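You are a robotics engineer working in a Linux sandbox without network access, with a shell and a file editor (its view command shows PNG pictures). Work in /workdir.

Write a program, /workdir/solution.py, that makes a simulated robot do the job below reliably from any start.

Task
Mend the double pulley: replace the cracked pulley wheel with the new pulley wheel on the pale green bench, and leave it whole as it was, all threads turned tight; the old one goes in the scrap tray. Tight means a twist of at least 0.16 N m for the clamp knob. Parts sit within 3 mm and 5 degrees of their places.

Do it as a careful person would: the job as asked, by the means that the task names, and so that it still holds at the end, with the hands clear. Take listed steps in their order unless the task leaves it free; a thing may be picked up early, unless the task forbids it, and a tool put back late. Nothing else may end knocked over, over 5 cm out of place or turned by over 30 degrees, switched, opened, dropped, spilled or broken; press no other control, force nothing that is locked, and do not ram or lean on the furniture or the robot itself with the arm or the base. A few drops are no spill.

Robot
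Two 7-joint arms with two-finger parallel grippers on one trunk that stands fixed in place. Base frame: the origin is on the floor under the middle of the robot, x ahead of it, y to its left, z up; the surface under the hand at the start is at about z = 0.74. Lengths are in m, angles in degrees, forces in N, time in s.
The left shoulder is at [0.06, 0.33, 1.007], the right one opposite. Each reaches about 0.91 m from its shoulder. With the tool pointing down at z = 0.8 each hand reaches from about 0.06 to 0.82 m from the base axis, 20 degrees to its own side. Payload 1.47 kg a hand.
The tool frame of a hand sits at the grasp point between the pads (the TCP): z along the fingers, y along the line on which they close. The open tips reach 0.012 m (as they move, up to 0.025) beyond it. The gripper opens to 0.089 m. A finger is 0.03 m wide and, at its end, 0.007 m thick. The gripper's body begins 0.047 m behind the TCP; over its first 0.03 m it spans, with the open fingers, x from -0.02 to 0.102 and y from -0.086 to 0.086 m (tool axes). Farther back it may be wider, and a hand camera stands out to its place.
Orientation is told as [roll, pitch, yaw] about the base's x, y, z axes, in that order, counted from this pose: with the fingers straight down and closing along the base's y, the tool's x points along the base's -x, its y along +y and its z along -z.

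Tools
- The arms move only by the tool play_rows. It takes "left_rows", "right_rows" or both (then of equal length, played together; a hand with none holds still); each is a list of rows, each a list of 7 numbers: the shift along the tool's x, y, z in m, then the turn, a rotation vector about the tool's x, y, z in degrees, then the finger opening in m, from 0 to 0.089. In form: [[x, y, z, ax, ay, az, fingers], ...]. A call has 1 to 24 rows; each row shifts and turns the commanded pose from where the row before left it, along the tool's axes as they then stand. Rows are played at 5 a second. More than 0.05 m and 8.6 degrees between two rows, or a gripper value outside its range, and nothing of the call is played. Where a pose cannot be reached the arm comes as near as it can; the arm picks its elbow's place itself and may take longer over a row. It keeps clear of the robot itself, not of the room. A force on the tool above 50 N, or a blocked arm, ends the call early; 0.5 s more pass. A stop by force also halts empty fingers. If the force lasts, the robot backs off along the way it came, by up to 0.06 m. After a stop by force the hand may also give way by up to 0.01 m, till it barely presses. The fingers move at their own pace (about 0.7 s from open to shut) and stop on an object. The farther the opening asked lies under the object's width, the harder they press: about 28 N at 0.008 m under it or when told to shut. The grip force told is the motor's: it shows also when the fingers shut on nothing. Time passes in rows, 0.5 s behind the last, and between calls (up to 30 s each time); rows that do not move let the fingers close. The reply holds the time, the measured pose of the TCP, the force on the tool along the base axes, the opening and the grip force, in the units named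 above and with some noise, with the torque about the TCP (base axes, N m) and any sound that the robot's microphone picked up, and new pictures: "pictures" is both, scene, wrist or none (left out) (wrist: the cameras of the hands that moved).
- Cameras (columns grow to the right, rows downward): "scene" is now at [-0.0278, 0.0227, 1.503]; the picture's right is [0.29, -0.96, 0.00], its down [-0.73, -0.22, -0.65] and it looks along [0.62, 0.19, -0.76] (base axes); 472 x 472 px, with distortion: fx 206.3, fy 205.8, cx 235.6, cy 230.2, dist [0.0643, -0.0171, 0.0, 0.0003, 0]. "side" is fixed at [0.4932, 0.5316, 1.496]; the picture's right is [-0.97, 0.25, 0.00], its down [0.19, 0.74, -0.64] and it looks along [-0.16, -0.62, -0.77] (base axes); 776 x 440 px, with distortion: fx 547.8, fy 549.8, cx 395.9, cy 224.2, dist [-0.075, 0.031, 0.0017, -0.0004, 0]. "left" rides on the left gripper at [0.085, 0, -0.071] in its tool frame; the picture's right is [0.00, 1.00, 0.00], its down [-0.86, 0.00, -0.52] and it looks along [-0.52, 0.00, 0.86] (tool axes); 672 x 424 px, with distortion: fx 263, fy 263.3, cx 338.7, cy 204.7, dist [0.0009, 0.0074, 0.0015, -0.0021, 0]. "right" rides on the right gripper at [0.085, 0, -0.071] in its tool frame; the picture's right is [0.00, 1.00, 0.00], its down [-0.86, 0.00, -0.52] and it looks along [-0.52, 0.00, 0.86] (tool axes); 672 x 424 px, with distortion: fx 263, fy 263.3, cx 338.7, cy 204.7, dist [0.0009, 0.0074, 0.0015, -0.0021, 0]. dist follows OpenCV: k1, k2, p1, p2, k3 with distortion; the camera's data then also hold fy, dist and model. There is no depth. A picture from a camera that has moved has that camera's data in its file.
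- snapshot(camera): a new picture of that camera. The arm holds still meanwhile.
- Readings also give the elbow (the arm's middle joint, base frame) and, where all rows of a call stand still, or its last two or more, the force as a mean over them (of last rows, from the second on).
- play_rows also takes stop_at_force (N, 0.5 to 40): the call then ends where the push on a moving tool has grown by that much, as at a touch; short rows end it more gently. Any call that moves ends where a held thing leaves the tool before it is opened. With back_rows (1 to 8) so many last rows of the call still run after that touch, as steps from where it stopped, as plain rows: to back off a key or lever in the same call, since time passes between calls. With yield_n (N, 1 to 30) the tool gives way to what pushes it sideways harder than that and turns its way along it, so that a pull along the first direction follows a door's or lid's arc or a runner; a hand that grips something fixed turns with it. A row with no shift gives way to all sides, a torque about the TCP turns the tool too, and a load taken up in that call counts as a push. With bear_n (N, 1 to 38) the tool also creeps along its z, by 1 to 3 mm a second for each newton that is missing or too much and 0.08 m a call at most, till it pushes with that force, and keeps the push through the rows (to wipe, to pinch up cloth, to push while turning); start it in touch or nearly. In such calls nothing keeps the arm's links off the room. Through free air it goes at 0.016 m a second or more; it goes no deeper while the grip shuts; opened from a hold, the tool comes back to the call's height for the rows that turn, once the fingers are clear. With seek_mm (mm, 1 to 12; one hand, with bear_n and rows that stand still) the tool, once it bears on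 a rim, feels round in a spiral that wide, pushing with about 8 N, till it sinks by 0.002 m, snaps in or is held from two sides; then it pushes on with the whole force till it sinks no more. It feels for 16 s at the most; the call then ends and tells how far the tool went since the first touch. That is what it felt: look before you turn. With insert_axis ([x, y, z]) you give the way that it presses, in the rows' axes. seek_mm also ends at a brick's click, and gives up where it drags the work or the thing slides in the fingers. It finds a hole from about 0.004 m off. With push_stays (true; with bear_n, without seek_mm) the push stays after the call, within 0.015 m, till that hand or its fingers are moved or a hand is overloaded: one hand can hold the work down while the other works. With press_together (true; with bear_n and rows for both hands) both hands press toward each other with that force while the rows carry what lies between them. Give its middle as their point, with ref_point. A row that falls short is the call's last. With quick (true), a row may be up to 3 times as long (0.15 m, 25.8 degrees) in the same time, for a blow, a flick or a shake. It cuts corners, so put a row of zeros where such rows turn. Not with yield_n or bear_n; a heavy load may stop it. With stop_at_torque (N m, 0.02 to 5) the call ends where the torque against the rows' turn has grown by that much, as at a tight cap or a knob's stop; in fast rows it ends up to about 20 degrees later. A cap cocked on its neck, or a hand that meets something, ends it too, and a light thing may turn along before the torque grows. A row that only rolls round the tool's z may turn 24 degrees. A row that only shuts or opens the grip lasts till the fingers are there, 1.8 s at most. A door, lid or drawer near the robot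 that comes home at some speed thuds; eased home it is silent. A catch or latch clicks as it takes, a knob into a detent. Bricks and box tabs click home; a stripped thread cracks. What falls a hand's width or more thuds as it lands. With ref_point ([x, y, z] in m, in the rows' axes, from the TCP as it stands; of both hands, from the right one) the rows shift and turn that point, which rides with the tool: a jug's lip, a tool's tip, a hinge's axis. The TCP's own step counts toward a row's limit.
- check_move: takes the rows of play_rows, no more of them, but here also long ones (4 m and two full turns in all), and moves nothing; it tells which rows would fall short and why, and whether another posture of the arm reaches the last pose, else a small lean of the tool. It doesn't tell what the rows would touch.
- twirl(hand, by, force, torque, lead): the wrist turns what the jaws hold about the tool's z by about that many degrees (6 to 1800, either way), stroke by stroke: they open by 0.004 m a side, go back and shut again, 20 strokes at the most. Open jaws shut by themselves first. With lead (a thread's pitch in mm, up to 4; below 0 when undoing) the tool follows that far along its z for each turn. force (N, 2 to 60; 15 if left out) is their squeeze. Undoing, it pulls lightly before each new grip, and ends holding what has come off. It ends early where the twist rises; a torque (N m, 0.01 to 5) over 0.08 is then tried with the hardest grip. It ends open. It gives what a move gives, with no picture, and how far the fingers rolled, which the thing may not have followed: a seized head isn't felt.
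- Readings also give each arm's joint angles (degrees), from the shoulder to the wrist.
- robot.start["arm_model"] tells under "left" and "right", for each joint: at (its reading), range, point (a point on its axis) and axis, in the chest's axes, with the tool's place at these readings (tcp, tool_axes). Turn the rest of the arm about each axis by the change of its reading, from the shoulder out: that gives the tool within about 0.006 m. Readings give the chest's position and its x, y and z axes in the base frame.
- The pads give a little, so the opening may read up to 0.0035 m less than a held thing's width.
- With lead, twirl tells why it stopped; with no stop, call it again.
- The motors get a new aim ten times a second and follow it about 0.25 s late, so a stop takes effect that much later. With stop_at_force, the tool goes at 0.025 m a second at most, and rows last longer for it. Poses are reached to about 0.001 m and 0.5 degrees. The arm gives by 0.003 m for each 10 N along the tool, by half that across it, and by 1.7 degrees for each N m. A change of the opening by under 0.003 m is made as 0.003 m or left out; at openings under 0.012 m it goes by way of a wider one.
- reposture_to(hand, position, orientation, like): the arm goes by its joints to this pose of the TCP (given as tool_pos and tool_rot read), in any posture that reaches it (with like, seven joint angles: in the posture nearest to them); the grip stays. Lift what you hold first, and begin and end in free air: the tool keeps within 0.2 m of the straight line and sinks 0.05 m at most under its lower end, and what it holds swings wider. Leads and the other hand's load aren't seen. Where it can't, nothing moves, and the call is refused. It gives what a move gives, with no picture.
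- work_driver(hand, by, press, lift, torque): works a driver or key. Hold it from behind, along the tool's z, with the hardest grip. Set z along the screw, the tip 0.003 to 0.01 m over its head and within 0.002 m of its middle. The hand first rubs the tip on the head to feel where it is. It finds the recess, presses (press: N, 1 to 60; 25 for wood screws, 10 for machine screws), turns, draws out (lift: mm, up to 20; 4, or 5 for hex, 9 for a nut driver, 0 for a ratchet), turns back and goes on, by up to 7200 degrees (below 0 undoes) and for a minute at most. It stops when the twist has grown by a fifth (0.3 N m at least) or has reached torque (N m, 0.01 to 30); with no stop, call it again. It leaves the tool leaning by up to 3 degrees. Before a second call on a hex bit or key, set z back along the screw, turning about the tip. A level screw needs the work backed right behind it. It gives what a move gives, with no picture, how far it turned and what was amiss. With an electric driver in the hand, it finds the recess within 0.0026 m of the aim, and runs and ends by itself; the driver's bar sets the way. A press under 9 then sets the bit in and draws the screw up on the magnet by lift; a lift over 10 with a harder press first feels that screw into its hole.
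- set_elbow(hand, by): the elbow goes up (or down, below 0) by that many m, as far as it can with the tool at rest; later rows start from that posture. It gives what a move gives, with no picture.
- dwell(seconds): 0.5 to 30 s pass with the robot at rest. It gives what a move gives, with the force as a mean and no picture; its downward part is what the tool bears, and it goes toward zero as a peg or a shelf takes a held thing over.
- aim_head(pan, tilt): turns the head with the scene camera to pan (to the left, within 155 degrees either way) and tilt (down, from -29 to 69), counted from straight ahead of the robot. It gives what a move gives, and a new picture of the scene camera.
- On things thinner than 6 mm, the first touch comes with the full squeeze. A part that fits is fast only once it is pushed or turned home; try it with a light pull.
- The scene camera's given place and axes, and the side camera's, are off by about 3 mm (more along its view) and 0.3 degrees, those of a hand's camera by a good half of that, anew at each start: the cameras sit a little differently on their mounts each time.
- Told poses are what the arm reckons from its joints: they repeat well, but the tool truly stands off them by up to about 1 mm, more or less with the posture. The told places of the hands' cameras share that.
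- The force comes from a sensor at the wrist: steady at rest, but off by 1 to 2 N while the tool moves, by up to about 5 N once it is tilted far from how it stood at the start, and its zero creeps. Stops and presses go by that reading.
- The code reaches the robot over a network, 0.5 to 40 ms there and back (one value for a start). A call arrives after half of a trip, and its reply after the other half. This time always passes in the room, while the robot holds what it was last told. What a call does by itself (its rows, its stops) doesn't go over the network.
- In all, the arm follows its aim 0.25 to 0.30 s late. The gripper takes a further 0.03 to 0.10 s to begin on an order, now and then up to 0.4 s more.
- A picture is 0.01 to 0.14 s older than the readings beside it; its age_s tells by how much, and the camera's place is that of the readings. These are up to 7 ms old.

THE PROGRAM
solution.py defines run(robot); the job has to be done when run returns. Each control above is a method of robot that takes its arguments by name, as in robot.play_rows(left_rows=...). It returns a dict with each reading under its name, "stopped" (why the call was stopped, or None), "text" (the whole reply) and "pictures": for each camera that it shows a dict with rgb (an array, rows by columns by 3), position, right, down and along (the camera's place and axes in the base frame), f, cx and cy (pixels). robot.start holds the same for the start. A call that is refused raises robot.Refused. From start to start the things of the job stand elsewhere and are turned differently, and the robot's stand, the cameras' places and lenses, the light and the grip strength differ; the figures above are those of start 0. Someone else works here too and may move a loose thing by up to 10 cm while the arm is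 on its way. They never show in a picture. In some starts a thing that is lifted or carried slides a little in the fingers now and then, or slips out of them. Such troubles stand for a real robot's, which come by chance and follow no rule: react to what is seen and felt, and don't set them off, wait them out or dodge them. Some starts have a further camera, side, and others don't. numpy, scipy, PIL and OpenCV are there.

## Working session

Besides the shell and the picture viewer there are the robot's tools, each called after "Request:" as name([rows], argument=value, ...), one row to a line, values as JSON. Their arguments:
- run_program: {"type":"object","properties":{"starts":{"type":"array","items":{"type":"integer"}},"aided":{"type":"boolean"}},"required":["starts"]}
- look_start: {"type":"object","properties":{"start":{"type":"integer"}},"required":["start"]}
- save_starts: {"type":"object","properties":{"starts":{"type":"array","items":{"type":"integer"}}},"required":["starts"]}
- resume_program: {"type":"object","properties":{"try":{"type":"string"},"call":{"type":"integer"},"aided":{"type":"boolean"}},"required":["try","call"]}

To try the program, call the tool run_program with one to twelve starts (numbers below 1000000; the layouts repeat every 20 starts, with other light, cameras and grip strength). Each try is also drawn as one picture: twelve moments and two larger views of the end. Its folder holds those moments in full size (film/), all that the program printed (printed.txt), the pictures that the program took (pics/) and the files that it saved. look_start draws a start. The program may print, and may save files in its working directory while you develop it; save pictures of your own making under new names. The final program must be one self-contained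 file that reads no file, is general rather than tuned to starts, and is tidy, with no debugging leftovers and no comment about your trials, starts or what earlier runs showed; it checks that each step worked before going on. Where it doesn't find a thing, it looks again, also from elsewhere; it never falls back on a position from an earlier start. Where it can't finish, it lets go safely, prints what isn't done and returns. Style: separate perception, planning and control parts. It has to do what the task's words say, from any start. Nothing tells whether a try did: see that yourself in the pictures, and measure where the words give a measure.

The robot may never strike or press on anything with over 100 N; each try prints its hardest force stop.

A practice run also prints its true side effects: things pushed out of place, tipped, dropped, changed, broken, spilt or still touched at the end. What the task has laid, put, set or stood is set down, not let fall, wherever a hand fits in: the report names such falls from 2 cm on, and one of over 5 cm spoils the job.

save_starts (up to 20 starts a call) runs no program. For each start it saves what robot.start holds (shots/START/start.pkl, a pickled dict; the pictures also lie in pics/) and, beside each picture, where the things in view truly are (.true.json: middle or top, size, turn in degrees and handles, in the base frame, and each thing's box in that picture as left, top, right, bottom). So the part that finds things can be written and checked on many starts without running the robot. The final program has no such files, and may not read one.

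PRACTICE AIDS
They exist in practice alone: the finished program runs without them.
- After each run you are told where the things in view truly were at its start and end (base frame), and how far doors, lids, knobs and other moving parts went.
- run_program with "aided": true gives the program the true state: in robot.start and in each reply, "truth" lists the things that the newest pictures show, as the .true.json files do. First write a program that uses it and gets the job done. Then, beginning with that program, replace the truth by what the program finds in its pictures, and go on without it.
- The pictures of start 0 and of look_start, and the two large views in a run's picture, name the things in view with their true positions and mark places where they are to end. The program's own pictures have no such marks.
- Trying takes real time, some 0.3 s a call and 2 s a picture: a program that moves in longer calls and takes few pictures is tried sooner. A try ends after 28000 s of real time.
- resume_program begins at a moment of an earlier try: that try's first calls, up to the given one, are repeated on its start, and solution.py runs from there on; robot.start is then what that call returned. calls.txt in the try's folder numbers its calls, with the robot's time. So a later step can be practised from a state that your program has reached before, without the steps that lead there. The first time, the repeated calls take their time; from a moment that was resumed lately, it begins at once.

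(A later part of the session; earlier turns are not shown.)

```bash
cd /workdir && ls && ls runs | tail -30 && wc -l src/*.py && cat src/a_head.py src/b_perception.py
```

```text
dev
pics
runs
shots
solution.py
src
start0
010_start11
010_start2
010_start3
010_start4
010_start5
010_start6
011_start2
012_start16
012_start2
013_start21
013_start23
013_start24
013_start25
013_start26
013_start29
013_start30
013_start31
013_start37
013_start38
014_start31
015_start16
015_start21
015_start23
015_start24
015_start25
015_start26
015_start29
015_start30
015_start37
015_start38
   60 src/a_head.py
  249 src/b_perception.py
  182 src/c_planning.py
  134 src/d_control.py
  444 src/e_job.py
 1069 total
"""Mend the double pulley: swap its cracked wheel for the new one and scrap the old one.

The file has four parts: perception (pictures to places), planning (where to park, how to
turn the hand, how high to travel), control (moves of one hand) and the job's steps.
Lengths are in m, angles in degrees, forces in N.
"""
from dataclasses import dataclass
from itertools import combinations

import cv2
import numpy as np
from scipy import ndimage
from scipy.optimize import least_squares
from scipy.spatial.transform import Rotation

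ROUGH_BENCH_Z = 0.74
STUD_SPACING = 0.08
THREAD_PITCH = 0.00125

# Heights over the bench.
TRAY_FLOOR = 0.004
WHEEL_SEAT = 0.030
SPACER_SEAT = 0.048
PLATE_SEAT = 0.058
KNOB_SEAT = 0.066
THREAD_START = 0.0745
STUD_TOP = 0.0825


class Failure(Exception):
    """A step of the job could not be done."""


class Slipped(Exception):
    """The held part has left the fingers."""


def direction(angle):
    """Unit vectors in the bench's plane at these angles."""
    angle = np.radians(angle)
    return np.stack([np.cos(angle), np.sin(angle)], axis=-1)


def heading(vector):
    return float(np.degrees(np.arctan2(vector[1], vector[0])))


def turned(points, angle):
    return points @ np.array([direction(angle), direction(angle + 90)])


def nearest_angle(angle, to, period=360):
    """The angle, give or take whole periods, that lies nearest to another."""
    return to + (angle - to + period / 2) % period - period / 2


def distance(a, b):
    return float(np.linalg.norm(np.asarray(a)[:2] - np.asarray(b)[:2]))


# ======================================================================================
# Perception
# ======================================================================================

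USUAL_BENCH_TONES = (-0.12, 0.04, 9.5)
BENCH_MIDDLE, BENCH_RADIUS = np.array([0.5, 0.05]), 0.5


@dataclass(eq=False)
class Outline:
    """An edge of a part, inside which a look (a colour, or light or dark) is stronger."""
    look: str
    points: np.ndarray
    normals: np.ndarray
    top: float
    bottom: float

    @property
    def radius(self):
        return float(np.linalg.norm(self.points, axis=1).max())


def circle(look, radius, top, bottom=None, lobes=0.0):
    angles = np.arange(0, 360, 7.5)
    radii = radius - lobes * np.cos(np.radians(6 * (angles - 90)))
    normals = direction(angles)
    return Outline(look, normals * radii[:, None], normals, top, top if bottom is None else bottom)


def rectangle(look, length, width, top, bottom):
    along = np.linspace(-0.8, 0.8, 12)
    side = np.stack([np.ones_like(along), along], axis=1)
    corners = (0, 90, 180, 270)
    points = np.concatenate([turned(side, a) for a in corners]) * [length / 2, width / 2]
    return Outline(look, points, np.repeat(direction(corners), len(along), axis=0), top, bottom)


@dataclass(eq=False)
class Kind:
    """A kind of thing. A hand at the thing's own yaw closes across its width."""
    name: str
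    length: float
    width: float
    height: float
    period: float
    least_score: float
    outlines: tuple


KNOB_BORE = circle("dark", 0.0042, 0.021)
KNOB = Kind("clamp knob", 0.032, 0.028, 0.021, 60, 0.8,
            (circle("yellow", 0.0149, 0.020, 0.011, lobes=0.0011), KNOB_BORE))
SPACER = Kind("brass spacer", 0.020, 0.020, 0.010, 0, 0.7,
              (circle("yellow", 0.010, 0.0095, 0.0005),))
PLATE = Kind("cover plate", 0.116, 0.034, 0.008, 180, 0.55,
             (rectangle("red", 0.116, 0.034, 0.008, 0.0),))
NEW_WHEEL = Kind("new pulley wheel", 0.058, 0.058, 0.018, 0, 0.7,
                 (circle("light", 0.0135, 0.018), circle("dark", 0.029, 0.0175, 0.0005),
                  circle("dark", 0.005, 0.018)))
OLD_WHEEL = Kind("cracked pulley wheel", 0.058, 0.058, 0.018, 0, 0.62,
                 (circle("brown", 0.029, 0.0175, 0.0005), circle("dark", 0.005, 0.018)))
TRAY = Kind("scrap tray", 0.100, 0.130, 0.030, 180, 0.58,
            (rectangle("grey", 0.100, 0.130, 0.030, 0.005),))


@dataclass
class Sighting:
    xy: np.ndarray
    yaw: float
    score: float


def ramp(values, low, high):
    return np.clip((values - low) / (high - low), 0, 1)


def pixel_looks(rgb):
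    """How far each pixel has each look. Colours are judged against the bench's pale green."""
    logs = np.log(cv2.GaussianBlur(rgb.astype(np.float32), (0, 0), 0.9) + 6)
    warm, sallow = logs[..., 0] - logs[..., 1], logs[..., 1] - logs[..., 2]
    greenish = (sallow - warm > 0.09) & (warm < -0.02) & (abs(sallow) < 0.2) & (logs[..., 1] > 4)
    tones = np.stack([warm, sallow, logs[..., 0] + logs[..., 1]])
    bench = np.median(tones[:, greenish], axis=1) if greenish.sum() > 2000 else USUAL_BENCH_TONES
    warm, sallow, light = tones - np.reshape(bench, (3, 1, 1))
    return {
        "light": light,
        "dark": -light,
        "green": ramp(np.hypot(warm, sallow), 0.09, 0.04) * ramp(light, -1.6, -1.2),
        "grey": ramp(0.5 * warm - 0.87 * sallow, 0.03, 0.10) * ramp(warm, 0.3, 0.2)
        * ramp(warm, -0.1, -0.03),
        "yellow": ramp(sallow, 0.15, 0.45) * ramp(sallow - warm, 0.0, 0.15),
        "red": ramp(warm, 0.4, 0.9) * ramp(sallow, 0.5, 0.3),
        "brown": ramp(warm, 0.08, 0.2) * ramp(warm, 0.7, 0.5) * ramp(sallow, 0.0, 0.1)
        * ramp(sallow - warm, 0.15, 0.05),
    }


class View:
    """A picture with its camera. A mount is a small shift and turn of the camera's given pose."""

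    def __init__(self, picture, mount=(0.0,) * 6):
        self.picture = picture
        self.looks = pixel_looks(picture["rgb"])
        self.set_mount(mount)

    def set_mount(self, mount):
        axes = np.array([self.picture[k] for k in ("right", "down", "along")], float)
        self.position = np.array(self.picture["position"], float) + np.array(mount[:3]) @ axes
        self.axes = Rotation.from_rotvec(mount[3:], degrees=True).as_matrix() @ axes

    def project(self, xy, z):
        """The columns and rows of these points; far outside the picture if behind the camera."""
        points = np.concatenate([xy, np.broadcast_to(z, xy.shape[:-1])[..., None]], axis=-1)
        local = (points - self.position) @ self.axes.T
        depth = np.maximum(local[..., 2], 1e-3)
        x, y = np.clip(local[..., 0] / depth, -1.5, 1.5), np.clip(local[..., 1] / depth, -1.5, 1.5)
        camera = self.picture
        k1, k2, p1, p2, k3 = camera.get("dist", (0,) * 5)
        r2 = x * x + y * y
        gain = 1 + r2 * (k1 + r2 * (k2 + r2 * k3))
        across = x * gain + 2 * p1 * x * y + p2 * (r2 + 2 * x * x)
        down = y * gain + p1 * (r2 + 2 * y * y) + 2 * p2 * x * y
        return camera["f"] * across + camera["cx"], camera.get("fy", camera["f"]) * down + camera["cy"]

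    def sample(self, look, xy, z):
        """The look at these points; NaN where they lie outside the picture."""
        columns, rows = self.project(xy, z)
        return ndimage.map_coordinates(self.looks[look], [rows, columns], order=1, cval=np.nan)

    def shows_bench(self, xy, z):
        """Which points are seen as bare bench. A hand's body fills the picture's last rows."""
        rows = self.project(xy, z)[1]
        return (self.sample("green", xy, z) > 0.5) & (rows < 0.87 * len(self.looks["green"]))

    def slant(self, xy, z):
        """How far from straight down the camera sees this point."""
        return heading([self.position[2] - z, distance(self.position, xy)])

    def pixel_size(self, xy, z):
        return float(np.linalg.norm(self.position - [*xy, z])) / self.picture["f"]


def grid(centre, half, step):
    ticks = np.arange(-round(half / step), round(half / step) + 1) * step
    return np.stack(np.meshgrid(ticks, ticks, indexing="ij"), axis=-1) + centre


def edge_score(view, outline, centres, yaw, foot, gap):
    """For each centre: how well, from -1 to 1, the picture shows the outline around it."""
    normals = turned(outline.normals, yaw)
    points = centres[:, None] + turned(outline.points, yaw)
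    faces_camera = ((view.position[:2] - points) * normals).sum(axis=-1) > 0
    z = foot + np.where(faces_camera, outline.bottom, outline.top)
    step = (view.sample(outline.look, points - gap * normals, z)
            - view.sample(outline.look, points + gap * normals, z))
    return np.tanh(1.5 * np.nan_to_num(step)).mean(axis=1)


def fit(view, outlines, period, xy, foot, reach):
    """Fit outlines within reach of xy, from coarse to fine. The thing stands at height foot."""
    pixel = view.pixel_size(xy, foot)

    def scores(centres, yaw, gap):
        return np.mean([edge_score(view, o, centres, yaw, foot, min(gap, 0.7 * o.radius))
                        for o in outlines], axis=0)

    step, turn = reach / 5, 6.0
    centres, yaws = grid(xy, reach, step).reshape(-1, 2), np.arange(0, period or 1, turn)
    while step > 0.00004:
        table = np.array([scores(centres, yaw, max(step, 1.2 * pixel)) for yaw in yaws])
        row, column = np.unravel_index(table.argmax(), table.shape)
        xy, yaw, step, turn = centres[column], yaws[row], step / 2, turn / 2
        centres = grid(xy, 2 * step, step).reshape(-1, 2)
        yaws = yaw + turn * np.arange(-2, 3) if period else [0]
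    return Sighting(xy, float(yaw), float(scores(xy[None], yaw, max(0.002, 3 * pixel))[0]))


def find(view, kind, foot, around, within):
    """All things of a kind that the view shows near a place, the clearest first."""
    outline = kind.outlines[0]
    step = outline.radius / 8
    cells = grid(around, within + 2 * outline.radius, step)
    shade = view.sample(outline.look, cells, foot + (outline.top + outline.bottom) / 2)
    seen = np.isfinite(shade)
    shade = np.where(seen, shade, np.nanmedian(view.looks[outline.look]))
    radii = np.linalg.norm(grid(0, 14, 1), axis=-1)
    inside, outside = radii <= 7, (radii >= 10) & (radii <= 14)
    blob = cv2.filter2D(shade, -1, inside / inside.sum() - outside / outside.sum())
    peaks = seen & (blob == ndimage.maximum_filter(blob, 9)) & (blob > 0.12)
    seeds = cells[peaks][np.argsort(-blob[peaks])[:8]]
    fits = [fit(view, kind.outlines, kind.period, seed, foot, outline.radius / 2) for seed in seeds]
    fits = [s for s in fits if s.score >= kind.least_score and distance(s.xy, around) <= within]
    return sorted(fits, key=lambda s: -s.score)


def sag(view, kind, xy, yaw, foot):
    """How far a held part hangs below the height at which it was gripped; 0 if that is unclear."""
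    drops = np.arange(0, kind.height, 0.0005)
    scores = [np.mean([edge_score(view, o, xy[None], yaw, foot - drop, 0.0012) for o in kind.outlines])
              for drop in drops]
    return float(drops[np.argmax(scores)]) if max(scores) > 0.5 and kind is not PLATE else 0.0


def find_studs(view, bench):
    """The pulley's two studs: a pair of knobs with the red plate between them."""
    knobs = find(view, KNOB, bench + KNOB_SEAT, BENCH_MIDDLE, BENCH_RADIUS)
    for first, second in combinations(knobs, 2):
        studs = np.array([first.xy, second.xy])
        red = view.sample("red", grid(studs.mean(axis=0), 0.006, 0.003), bench + KNOB_SEAT)
        if abs(distance(*studs) - STUD_SPACING) < 0.01 and red.mean() > 0.6:
            return studs
    return None


def cracked_side(views, studs, bench):
    """Which stud carries the cracked wheel: its rim is worn brown, the sound one's is black."""
    angles = heading(studs[1] - studs[0]) + np.r_[70:111:5, 250:291:5]
    top = bench + WHEEL_SEAT + OLD_WHEEL.height
    brown = [np.nanmean([view.sample("brown", rim, top) - view.sample("grey", rim, top) for view in views])
             for rim in (stud + 0.025 * direction(angles) for stud in studs)]
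    return int(np.argmax(brown)) if abs(brown[0] - brown[1]) > 0.3 else None


def calibrate(views, studs, bench):
    """The camera's mount and the studs' places that best explain the knobs' bores in all views."""
    top = bench + KNOB_SEAT + KNOB.height
    marks = []
    for view in views:
        for index, stud in enumerate(studs):
            bore = fit(view, (KNOB_BORE,), 0, stud, bench + KNOB_SEAT, 0.008)
            if bore.score > 0.6 and 22 < view.slant(stud, top) < 50:
                marks.append((view, index, np.array(view.project(bore.xy, top))))
    if min(sum(index == k for _, index, _ in marks) for k in (0, 1)) < 3:
        return None

    def misfit(values):
        mount, places = values[:6], values[6:].reshape(2, 2)
        for view in views:
            view.set_mount(mount)
        pixels = [np.array(view.project(places[index], top)) - pixel for view, index, pixel in marks]
        return np.concatenate([np.ravel(pixels) / 0.5, mount[:3] / 0.003, mount[3:] / 0.25])

    start = np.concatenate([np.zeros(6), np.ravel(studs)])
    best = least_squares(misfit, start, loss="soft_l1", x_scale=[0.001] * 3 + [0.2] * 3 + [0.001] * 4)
    if np.median(abs(best.fun[:-6])) > 3:
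        return None
    return best.x[:6], best.x[6:].reshape(2, 2)
```

```bash
cd /workdir && cat src/c_planning.py src/d_control.py
```

```text
# ======================================================================================
# Planning
# ======================================================================================

WIDE_OPEN = 0.089
BOARD_SIZE = (0.23, 0.09, 0.02)
PULLEY_BLOCKS = (BOARD_SIZE, (0.22, 0.04, 0.04), (0.14, 0.06, 0.048), (0.116, 0.034, 0.087))
CARD_SLOPE, CARD_HEIGHT = 1.5, 0.28


@dataclass(eq=False)
class Thing:
    """A part or the tray: where it was last known, and the height of its foot over the bench."""
    kind: Kind
    xy: np.ndarray
    yaw: float = 0.0
    foot: float = 0.0
    on_stud: bool = False


def tip_depth(opening):
    """How far the fingertips reach below the grasp point."""
    return float(np.interp(opening, [0.025, 0.045, 0.058, 0.07, 0.089],
                           [0.025, 0.0233, 0.0214, 0.0187, 0.0122]))


def grip_height(kind):
    """The grasp point's height over the foot of a held part. The tips clear the plate under a knob."""
    return tip_depth(kind.width) + (0.004 if kind is KNOB else 0.001)


def free_opening(kind):
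    """An opening that passes round the part with room to spare."""
    return kind.width + 0.016


class Reach:
    """Where an arm gets to with its fingers pointing down."""

    def __init__(self, side):
        self.sense = 1 if side == "left" else -1
        self.shoulder = np.array([0.06, 0.33 * self.sense])
        self.rest = np.array([0.33, 0.42 * self.sense])
        self.work_yaw = 180 - 90 * self.sense

    @staticmethod
    def radius(z):
        return np.sqrt(0.649 ** 2 - (z - 0.76) ** 2) + 0.055

    def covers(self, xy):
        away = np.linalg.norm(xy - self.shoulder, axis=-1)
        return (away > 0.2) & (away < self.radius(0.88))

    def pulled_in(self, xy, z):
        return self.shoulder + (xy - self.shoulder) * min(1, self.radius(z) / distance(xy, self.shoulder))

    def middle_yaw(self, xy):
        """The yaw at which the wrist is in the middle of its range."""
        return heading(xy - self.shoulder) + 180

    def yaws(self, xy, yaw=0.0, period=0):
        """The yaws within the wrist's range that equal the given one, give or take periods."""
        period = period or 10
        yaws = yaw % period + np.arange(-360, 720, period)
        return yaws[abs(yaws - self.middle_yaw(xy)) <= 160]

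    def nearest_yaw(self, xy, wanted, yaw=0.0, period=0):
        yaws = self.yaws(xy, yaw, period)
        return float(yaws[np.argmin(abs(yaws - wanted))])

    def forward_yaw(self, xy):
        return self.nearest_yaw(xy, 180 - 180 * self.sense)


def hand_shape(opening, load=None):
    """The hand at yaw 0 as layers: a height over the grasp point, and points that cover it there."""
    def slab(back, front, inner, outer):
        ahead = np.linspace(back, front, int((front - back) / 0.01) + 2)
        aside = np.linspace(inner, outer, int((outer - inner) / 0.01) + 2)
        return np.array([(x, sign * y) for x in ahead for y in aside for sign in (-1, 1)])

    half = opening / 2
    layers = [(-tip_depth(opening), slab(-0.015, 0.015, half, half + 0.011)),
              (0.010, slab(-0.018, 0.018, half, half + 0.028)),
              (0.028, slab(-0.018, 0.018, half, half + 0.044)),
              (0.047, slab(-0.110, 0.025, 0.0, 0.025)),
              (0.072, slab(-0.045, 0.057, 0.0, 0.045))]
    if load:
        kind = load.kind
        layers.append((-grip_height(kind), slab(-kind.length / 2, kind.length / 2, 0.0, kind.width / 2)))
    return layers


class Workspace:
    """A map of the bench: where it is bare, where the things are, and how high the rest may be."""
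    STEP = 0.004

    def __init__(self):
        self.cells = grid(BENCH_MIDDLE, 0.6, self.STEP)
        self.bare = np.zeros(self.cells.shape[:2], bool)
        self.explained = self.bare.copy()
        self.bench = ROUGH_BENCH_Z
        self.studs = None
        self.things = []

    def add_view(self, view):
        patches, count = ndimage.label(ndimage.binary_opening(view.shows_bench(self.cells, self.bench)))
        sizes = np.bincount(patches.ravel(), minlength=count + 1) * self.STEP ** 2
        self.bare |= (patches > 0) & (sizes[patches] > 0.003)

    def covered(self, xy, yaw, length, width, rounding=0.0):
        local = abs(turned(self.cells - xy, -yaw)) - [length / 2 - rounding, width / 2 - rounding]
        return np.linalg.norm(np.maximum(local, 0), axis=-1) <= rounding

    def on_pulley(self, xy):
        local = abs(turned(xy - self.studs.mean(axis=0), -heading(self.studs[1] - self.studs[0])))
        return bool(np.all(local < np.array(BOARD_SIZE[:2]) / 2))

    def heights(self, without=None):
        """Heights over the bench. What is neither bare nor known is taken for a leaning card."""
        blocks = [(t.xy, t.yaw, t.kind.length, t.kind.width, 0.0 if t.kind.period == 180 else t.kind.width / 2,
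                   0.0 if t is without else t.foot + t.kind.height) for t in self.things]
        if self.studs is not None:
            blocks += [(self.studs.mean(axis=0), heading(self.studs[1] - self.studs[0]), length, width, 0.0, height)
                       for length, width, height in PULLEY_BLOCKS]
        known = np.zeros(self.bare.shape)
        for xy, yaw, length, width, rounding, height in blocks:
            known = np.maximum(known, height * self.covered(xy, yaw, length, width, rounding))
            self.explained |= self.covered(xy, yaw, length + 0.036, width + 0.036, rounding + 0.018)
        strange = ~(self.bare | self.explained) & (self.bare.cumsum(axis=0) > 0)
        rows = np.arange(len(strange))[:, None]
        depth = (rows - np.maximum.accumulate(np.where(strange, 0, rows), axis=0)) * self.STEP
        cards = np.minimum(depth * CARD_SLOPE, CARD_HEIGHT)
        cards[strange & (rows > (rows * self.bare).max())] = CARD_HEIGHT
        return np.maximum(known, ndimage.grey_opening(cards, size=(1, 5)))

    def lookup(self, values, xy):
        index = np.moveaxis((xy - self.cells[0, 0]) / self.STEP, -1, 0)
        return ndimage.map_coordinates(values, index, order=1, mode="nearest")

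    def best_yaw(self, reach, thing, wanted):
        """The yaw near the wanted one that leaves the hand most room as it grips the thing."""
        yaws = reach.yaws(thing.xy, thing.yaw if thing.kind.period else 0.0, thing.kind.period)
        heights = self.heights(without=thing)
        room = np.full(len(yaws), 0.015)
        for rise, points in hand_shape(free_opening(thing.kind)):
            free = heights < thing.foot + grip_height(thing.kind) + rise + 0.002
            gaps = (ndimage.distance_transform_edt(free) - ndimage.distance_transform_edt(~free)) * self.STEP
            room = np.minimum(room, [self.lookup(gaps, thing.xy + turned(points, yaw)).min() for yaw in yaws])
        return float(yaws[np.argmax(room - 2e-5 * abs(yaws - wanted))])

    def route(self, start, goal, opening, load):
        """The lowest way between two poses (x, y, yaw): its poses, and the height to keep."""
        start, goal = np.array(start), np.array(goal)
        ways = [[start, goal]]
        ways += [[start, np.array([*corner, yaw]), goal] for yaw in (start[2], goal[2])
                 for corner in ((start[0], goal[1]), (goal[0], start[1]))]
        heights = ndimage.maximum_filter(self.heights(without=load), 5)
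        shape = hand_shape(opening, load)

        def needed(way):
            poses = np.concatenate([np.linspace(a, b, 40) for a, b in zip(way, way[1:])])
            return max(self.lookup(heights, np.array([p[:2] + turned(points, p[2]) for p in poses])).max() - rise
                       for rise, points in shape)

        levels = [needed(way) for way in ways]
        best = 0 if levels[0] < max(0.13, min(levels) + 0.01) else int(np.argmin(levels))
        return ways[best][1:], self.bench + levels[best] + 0.02

    def free_spot(self, thing, reaches):
        """A roomy bare spot for a part lying along y, close to the pulley and within these reaches."""
        kind = thing.kind
        room = ndimage.distance_transform_edt(self.bare & (self.heights(without=thing) == 0)) * self.STEP
        room = ndimage.minimum_filter1d(room, int((kind.length - kind.width) / self.STEP) + 1, axis=1)
        room = (room - kind.width / 2) * np.all([reach.covers(self.cells) for reach in reaches], axis=0)
        merit = np.minimum(room, 0.05) - 0.04 * np.linalg.norm(self.cells - self.studs.mean(axis=0), axis=-1)
        best = np.unravel_index(np.where(room > 0.022, merit, -1).argmax(), merit.shape)
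        if room[best] <= 0.022:
            raise Failure(f"no room on the bench for the {kind.name}")
        return self.cells[best].copy()


# ======================================================================================
# Control
# ======================================================================================

SIDE_STIFFNESS = 6700.0


def tool_axes(roll, pitch, yaw):
    return Rotation.from_euler("xyz", [roll, pitch, yaw], degrees=True).as_matrix() @ np.diag([-1, 1, -1])


class Hand:
    """One arm with its gripper and camera. Every move starts from the last reading."""

    def __init__(self, robot, side):
        self.robot, self.side = robot, side
        self.reach = Reach(side)
        self.reply = robot.start
        self.opening = WIDE_OPEN
        self.mount = np.zeros(6)
        self.load = None

    def read(self, name):
        return np.array(self.reply[f"{self.side}_{name}"], float)

    @property
    def xy(self):
        return self.read("tool_pos")[:2]

    @property
    def z(self):
        return float(self.read("tool_pos")[2])

    @property
    def yaw(self):
        """The yaw, counted on through whole turns as the wrist's last joint goes."""
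        wrist = self.reach.sense * self.read("joint angles")[6]
        return float(nearest_angle(self.read("tool_rot")[2], self.reach.middle_yaw(self.xy) + wrist))

    @property
    def width(self):
        return float(self.read("grip_width"))

    def play(self, steps, **options):
        """Play steps (a shift and a turn in the tool's axes each). True if a guard ended them."""
        rows = [[*map(float, step), self.opening] for step in steps]
        for first in range(0, len(rows), 24):
            self.reply = self.robot.play_rows(**{f"{self.side}_rows": rows[first:first + 24]}, **options)
            stopped = self.reply["stopped"]
            if stopped and self.load:
                self.reply = self.robot.dwell(seconds=0.5)
            if self.load and self.width < self.opening + 0.004:
                raise Slipped
            if stopped and not any(name.startswith("stop_at") for name in options):
                raise Failure(f"the {self.side} arm was stopped: {stopped}")
            if stopped:
                return True
        return False

    def hold_still(self, rows=1, **options):
        self.play(np.zeros((rows, 6)), **options)

    def look(self):
        self.hold_still(pictures="wrist")
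        return View(self.reply["pictures"][self.side], self.mount)

    def force(self):
        self.hold_still(3)
        return self.read("mean force")

    def twist(self):
        """The torque about the upright, as a mean of three readings at rest."""
        readings = [self.read("ft_torque")[2]]
        for _ in range(2):
            self.hold_still()
            readings.append(self.read("ft_torque")[2])
        return float(np.mean(readings))

    def set_opening(self, opening):
        if opening != self.opening:
            self.opening = opening
            self.hold_still(2)

    def grip(self, width):
        """Squeeze; true if the fingers have stopped on something of about this width."""
        self.set_opening(width - 0.012)
        return abs(self.width - width) < 0.005

    def release(self, opening):
        self.load = None
        self.set_opening(opening)

    def move(self, xy, z, yaw):
        """Go straight to a pose, fingers down, through free air."""
        shift, turn = np.array([*xy, z]) - self.read("tool_pos"), yaw - self.yaw
        count = int(max(np.linalg.norm(shift) / 0.03, abs(turn) / 7.5)) + 1
        axes = [tool_axes(*self.read("tool_rot"))]
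        axes += [tool_axes(0, 0, angle) for angle in np.linspace(self.yaw, yaw, count + 1)[1:]]
        self.play([[*(shift / count @ a), *Rotation.from_matrix(a.T @ b).as_rotvec(degrees=True)]
                   for a, b in zip(axes, axes[1:])])
        if np.linalg.norm([*xy, z] - self.read("tool_pos")) > 0.012 or abs(self.yaw - yaw) > 5:
            raise Failure(f"the {self.side} arm cannot reach {np.round([*xy, z], 2)}")

    def settle(self, xy, z, yaw):
        """Go to a pose and correct what is left of the error."""
        for _ in range(3):
            self.move(xy, z, yaw)
            if distance(self.xy, xy) < 0.0004:
                break

    def shift(self, by, step=0.01, **guard):
        """Shift the hand without turning it. True if the guard ended the move."""
        count = int(np.linalg.norm(by) / step) + 1
        along = np.array(by) / count @ tool_axes(*self.read("tool_rot"))
        return self.play([[*along, 0, 0, 0]] * count, **guard)

    def rise(self, z):
        if z > self.z + 0.001:
            self.shift([0, 0, z - self.z], 0.012)

    def feel(self, z, force, step=0.002):
        """Go up or down to a height; true if a push of this force came first."""
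        return self.shift([0, 0, z - self.z], step, stop_at_force=force)

    def turn(self, angle, pitch=0.0, step=22.5, **guard):
        """Turn about the fingers' axis, anticlockwise from above, following a thread's pitch."""
        count = int(np.ceil(abs(angle) / step)) or 1
        return self.play([[0, 0, -pitch * angle / 360 / count, 0, 0, -angle / count]] * count, **guard)

    def keep_elbow_up(self):
        if abs(self.read("joint angles")[2]) > 25:
            self.reply = self.robot.set_elbow(hand=self.side, by=0.2)
```

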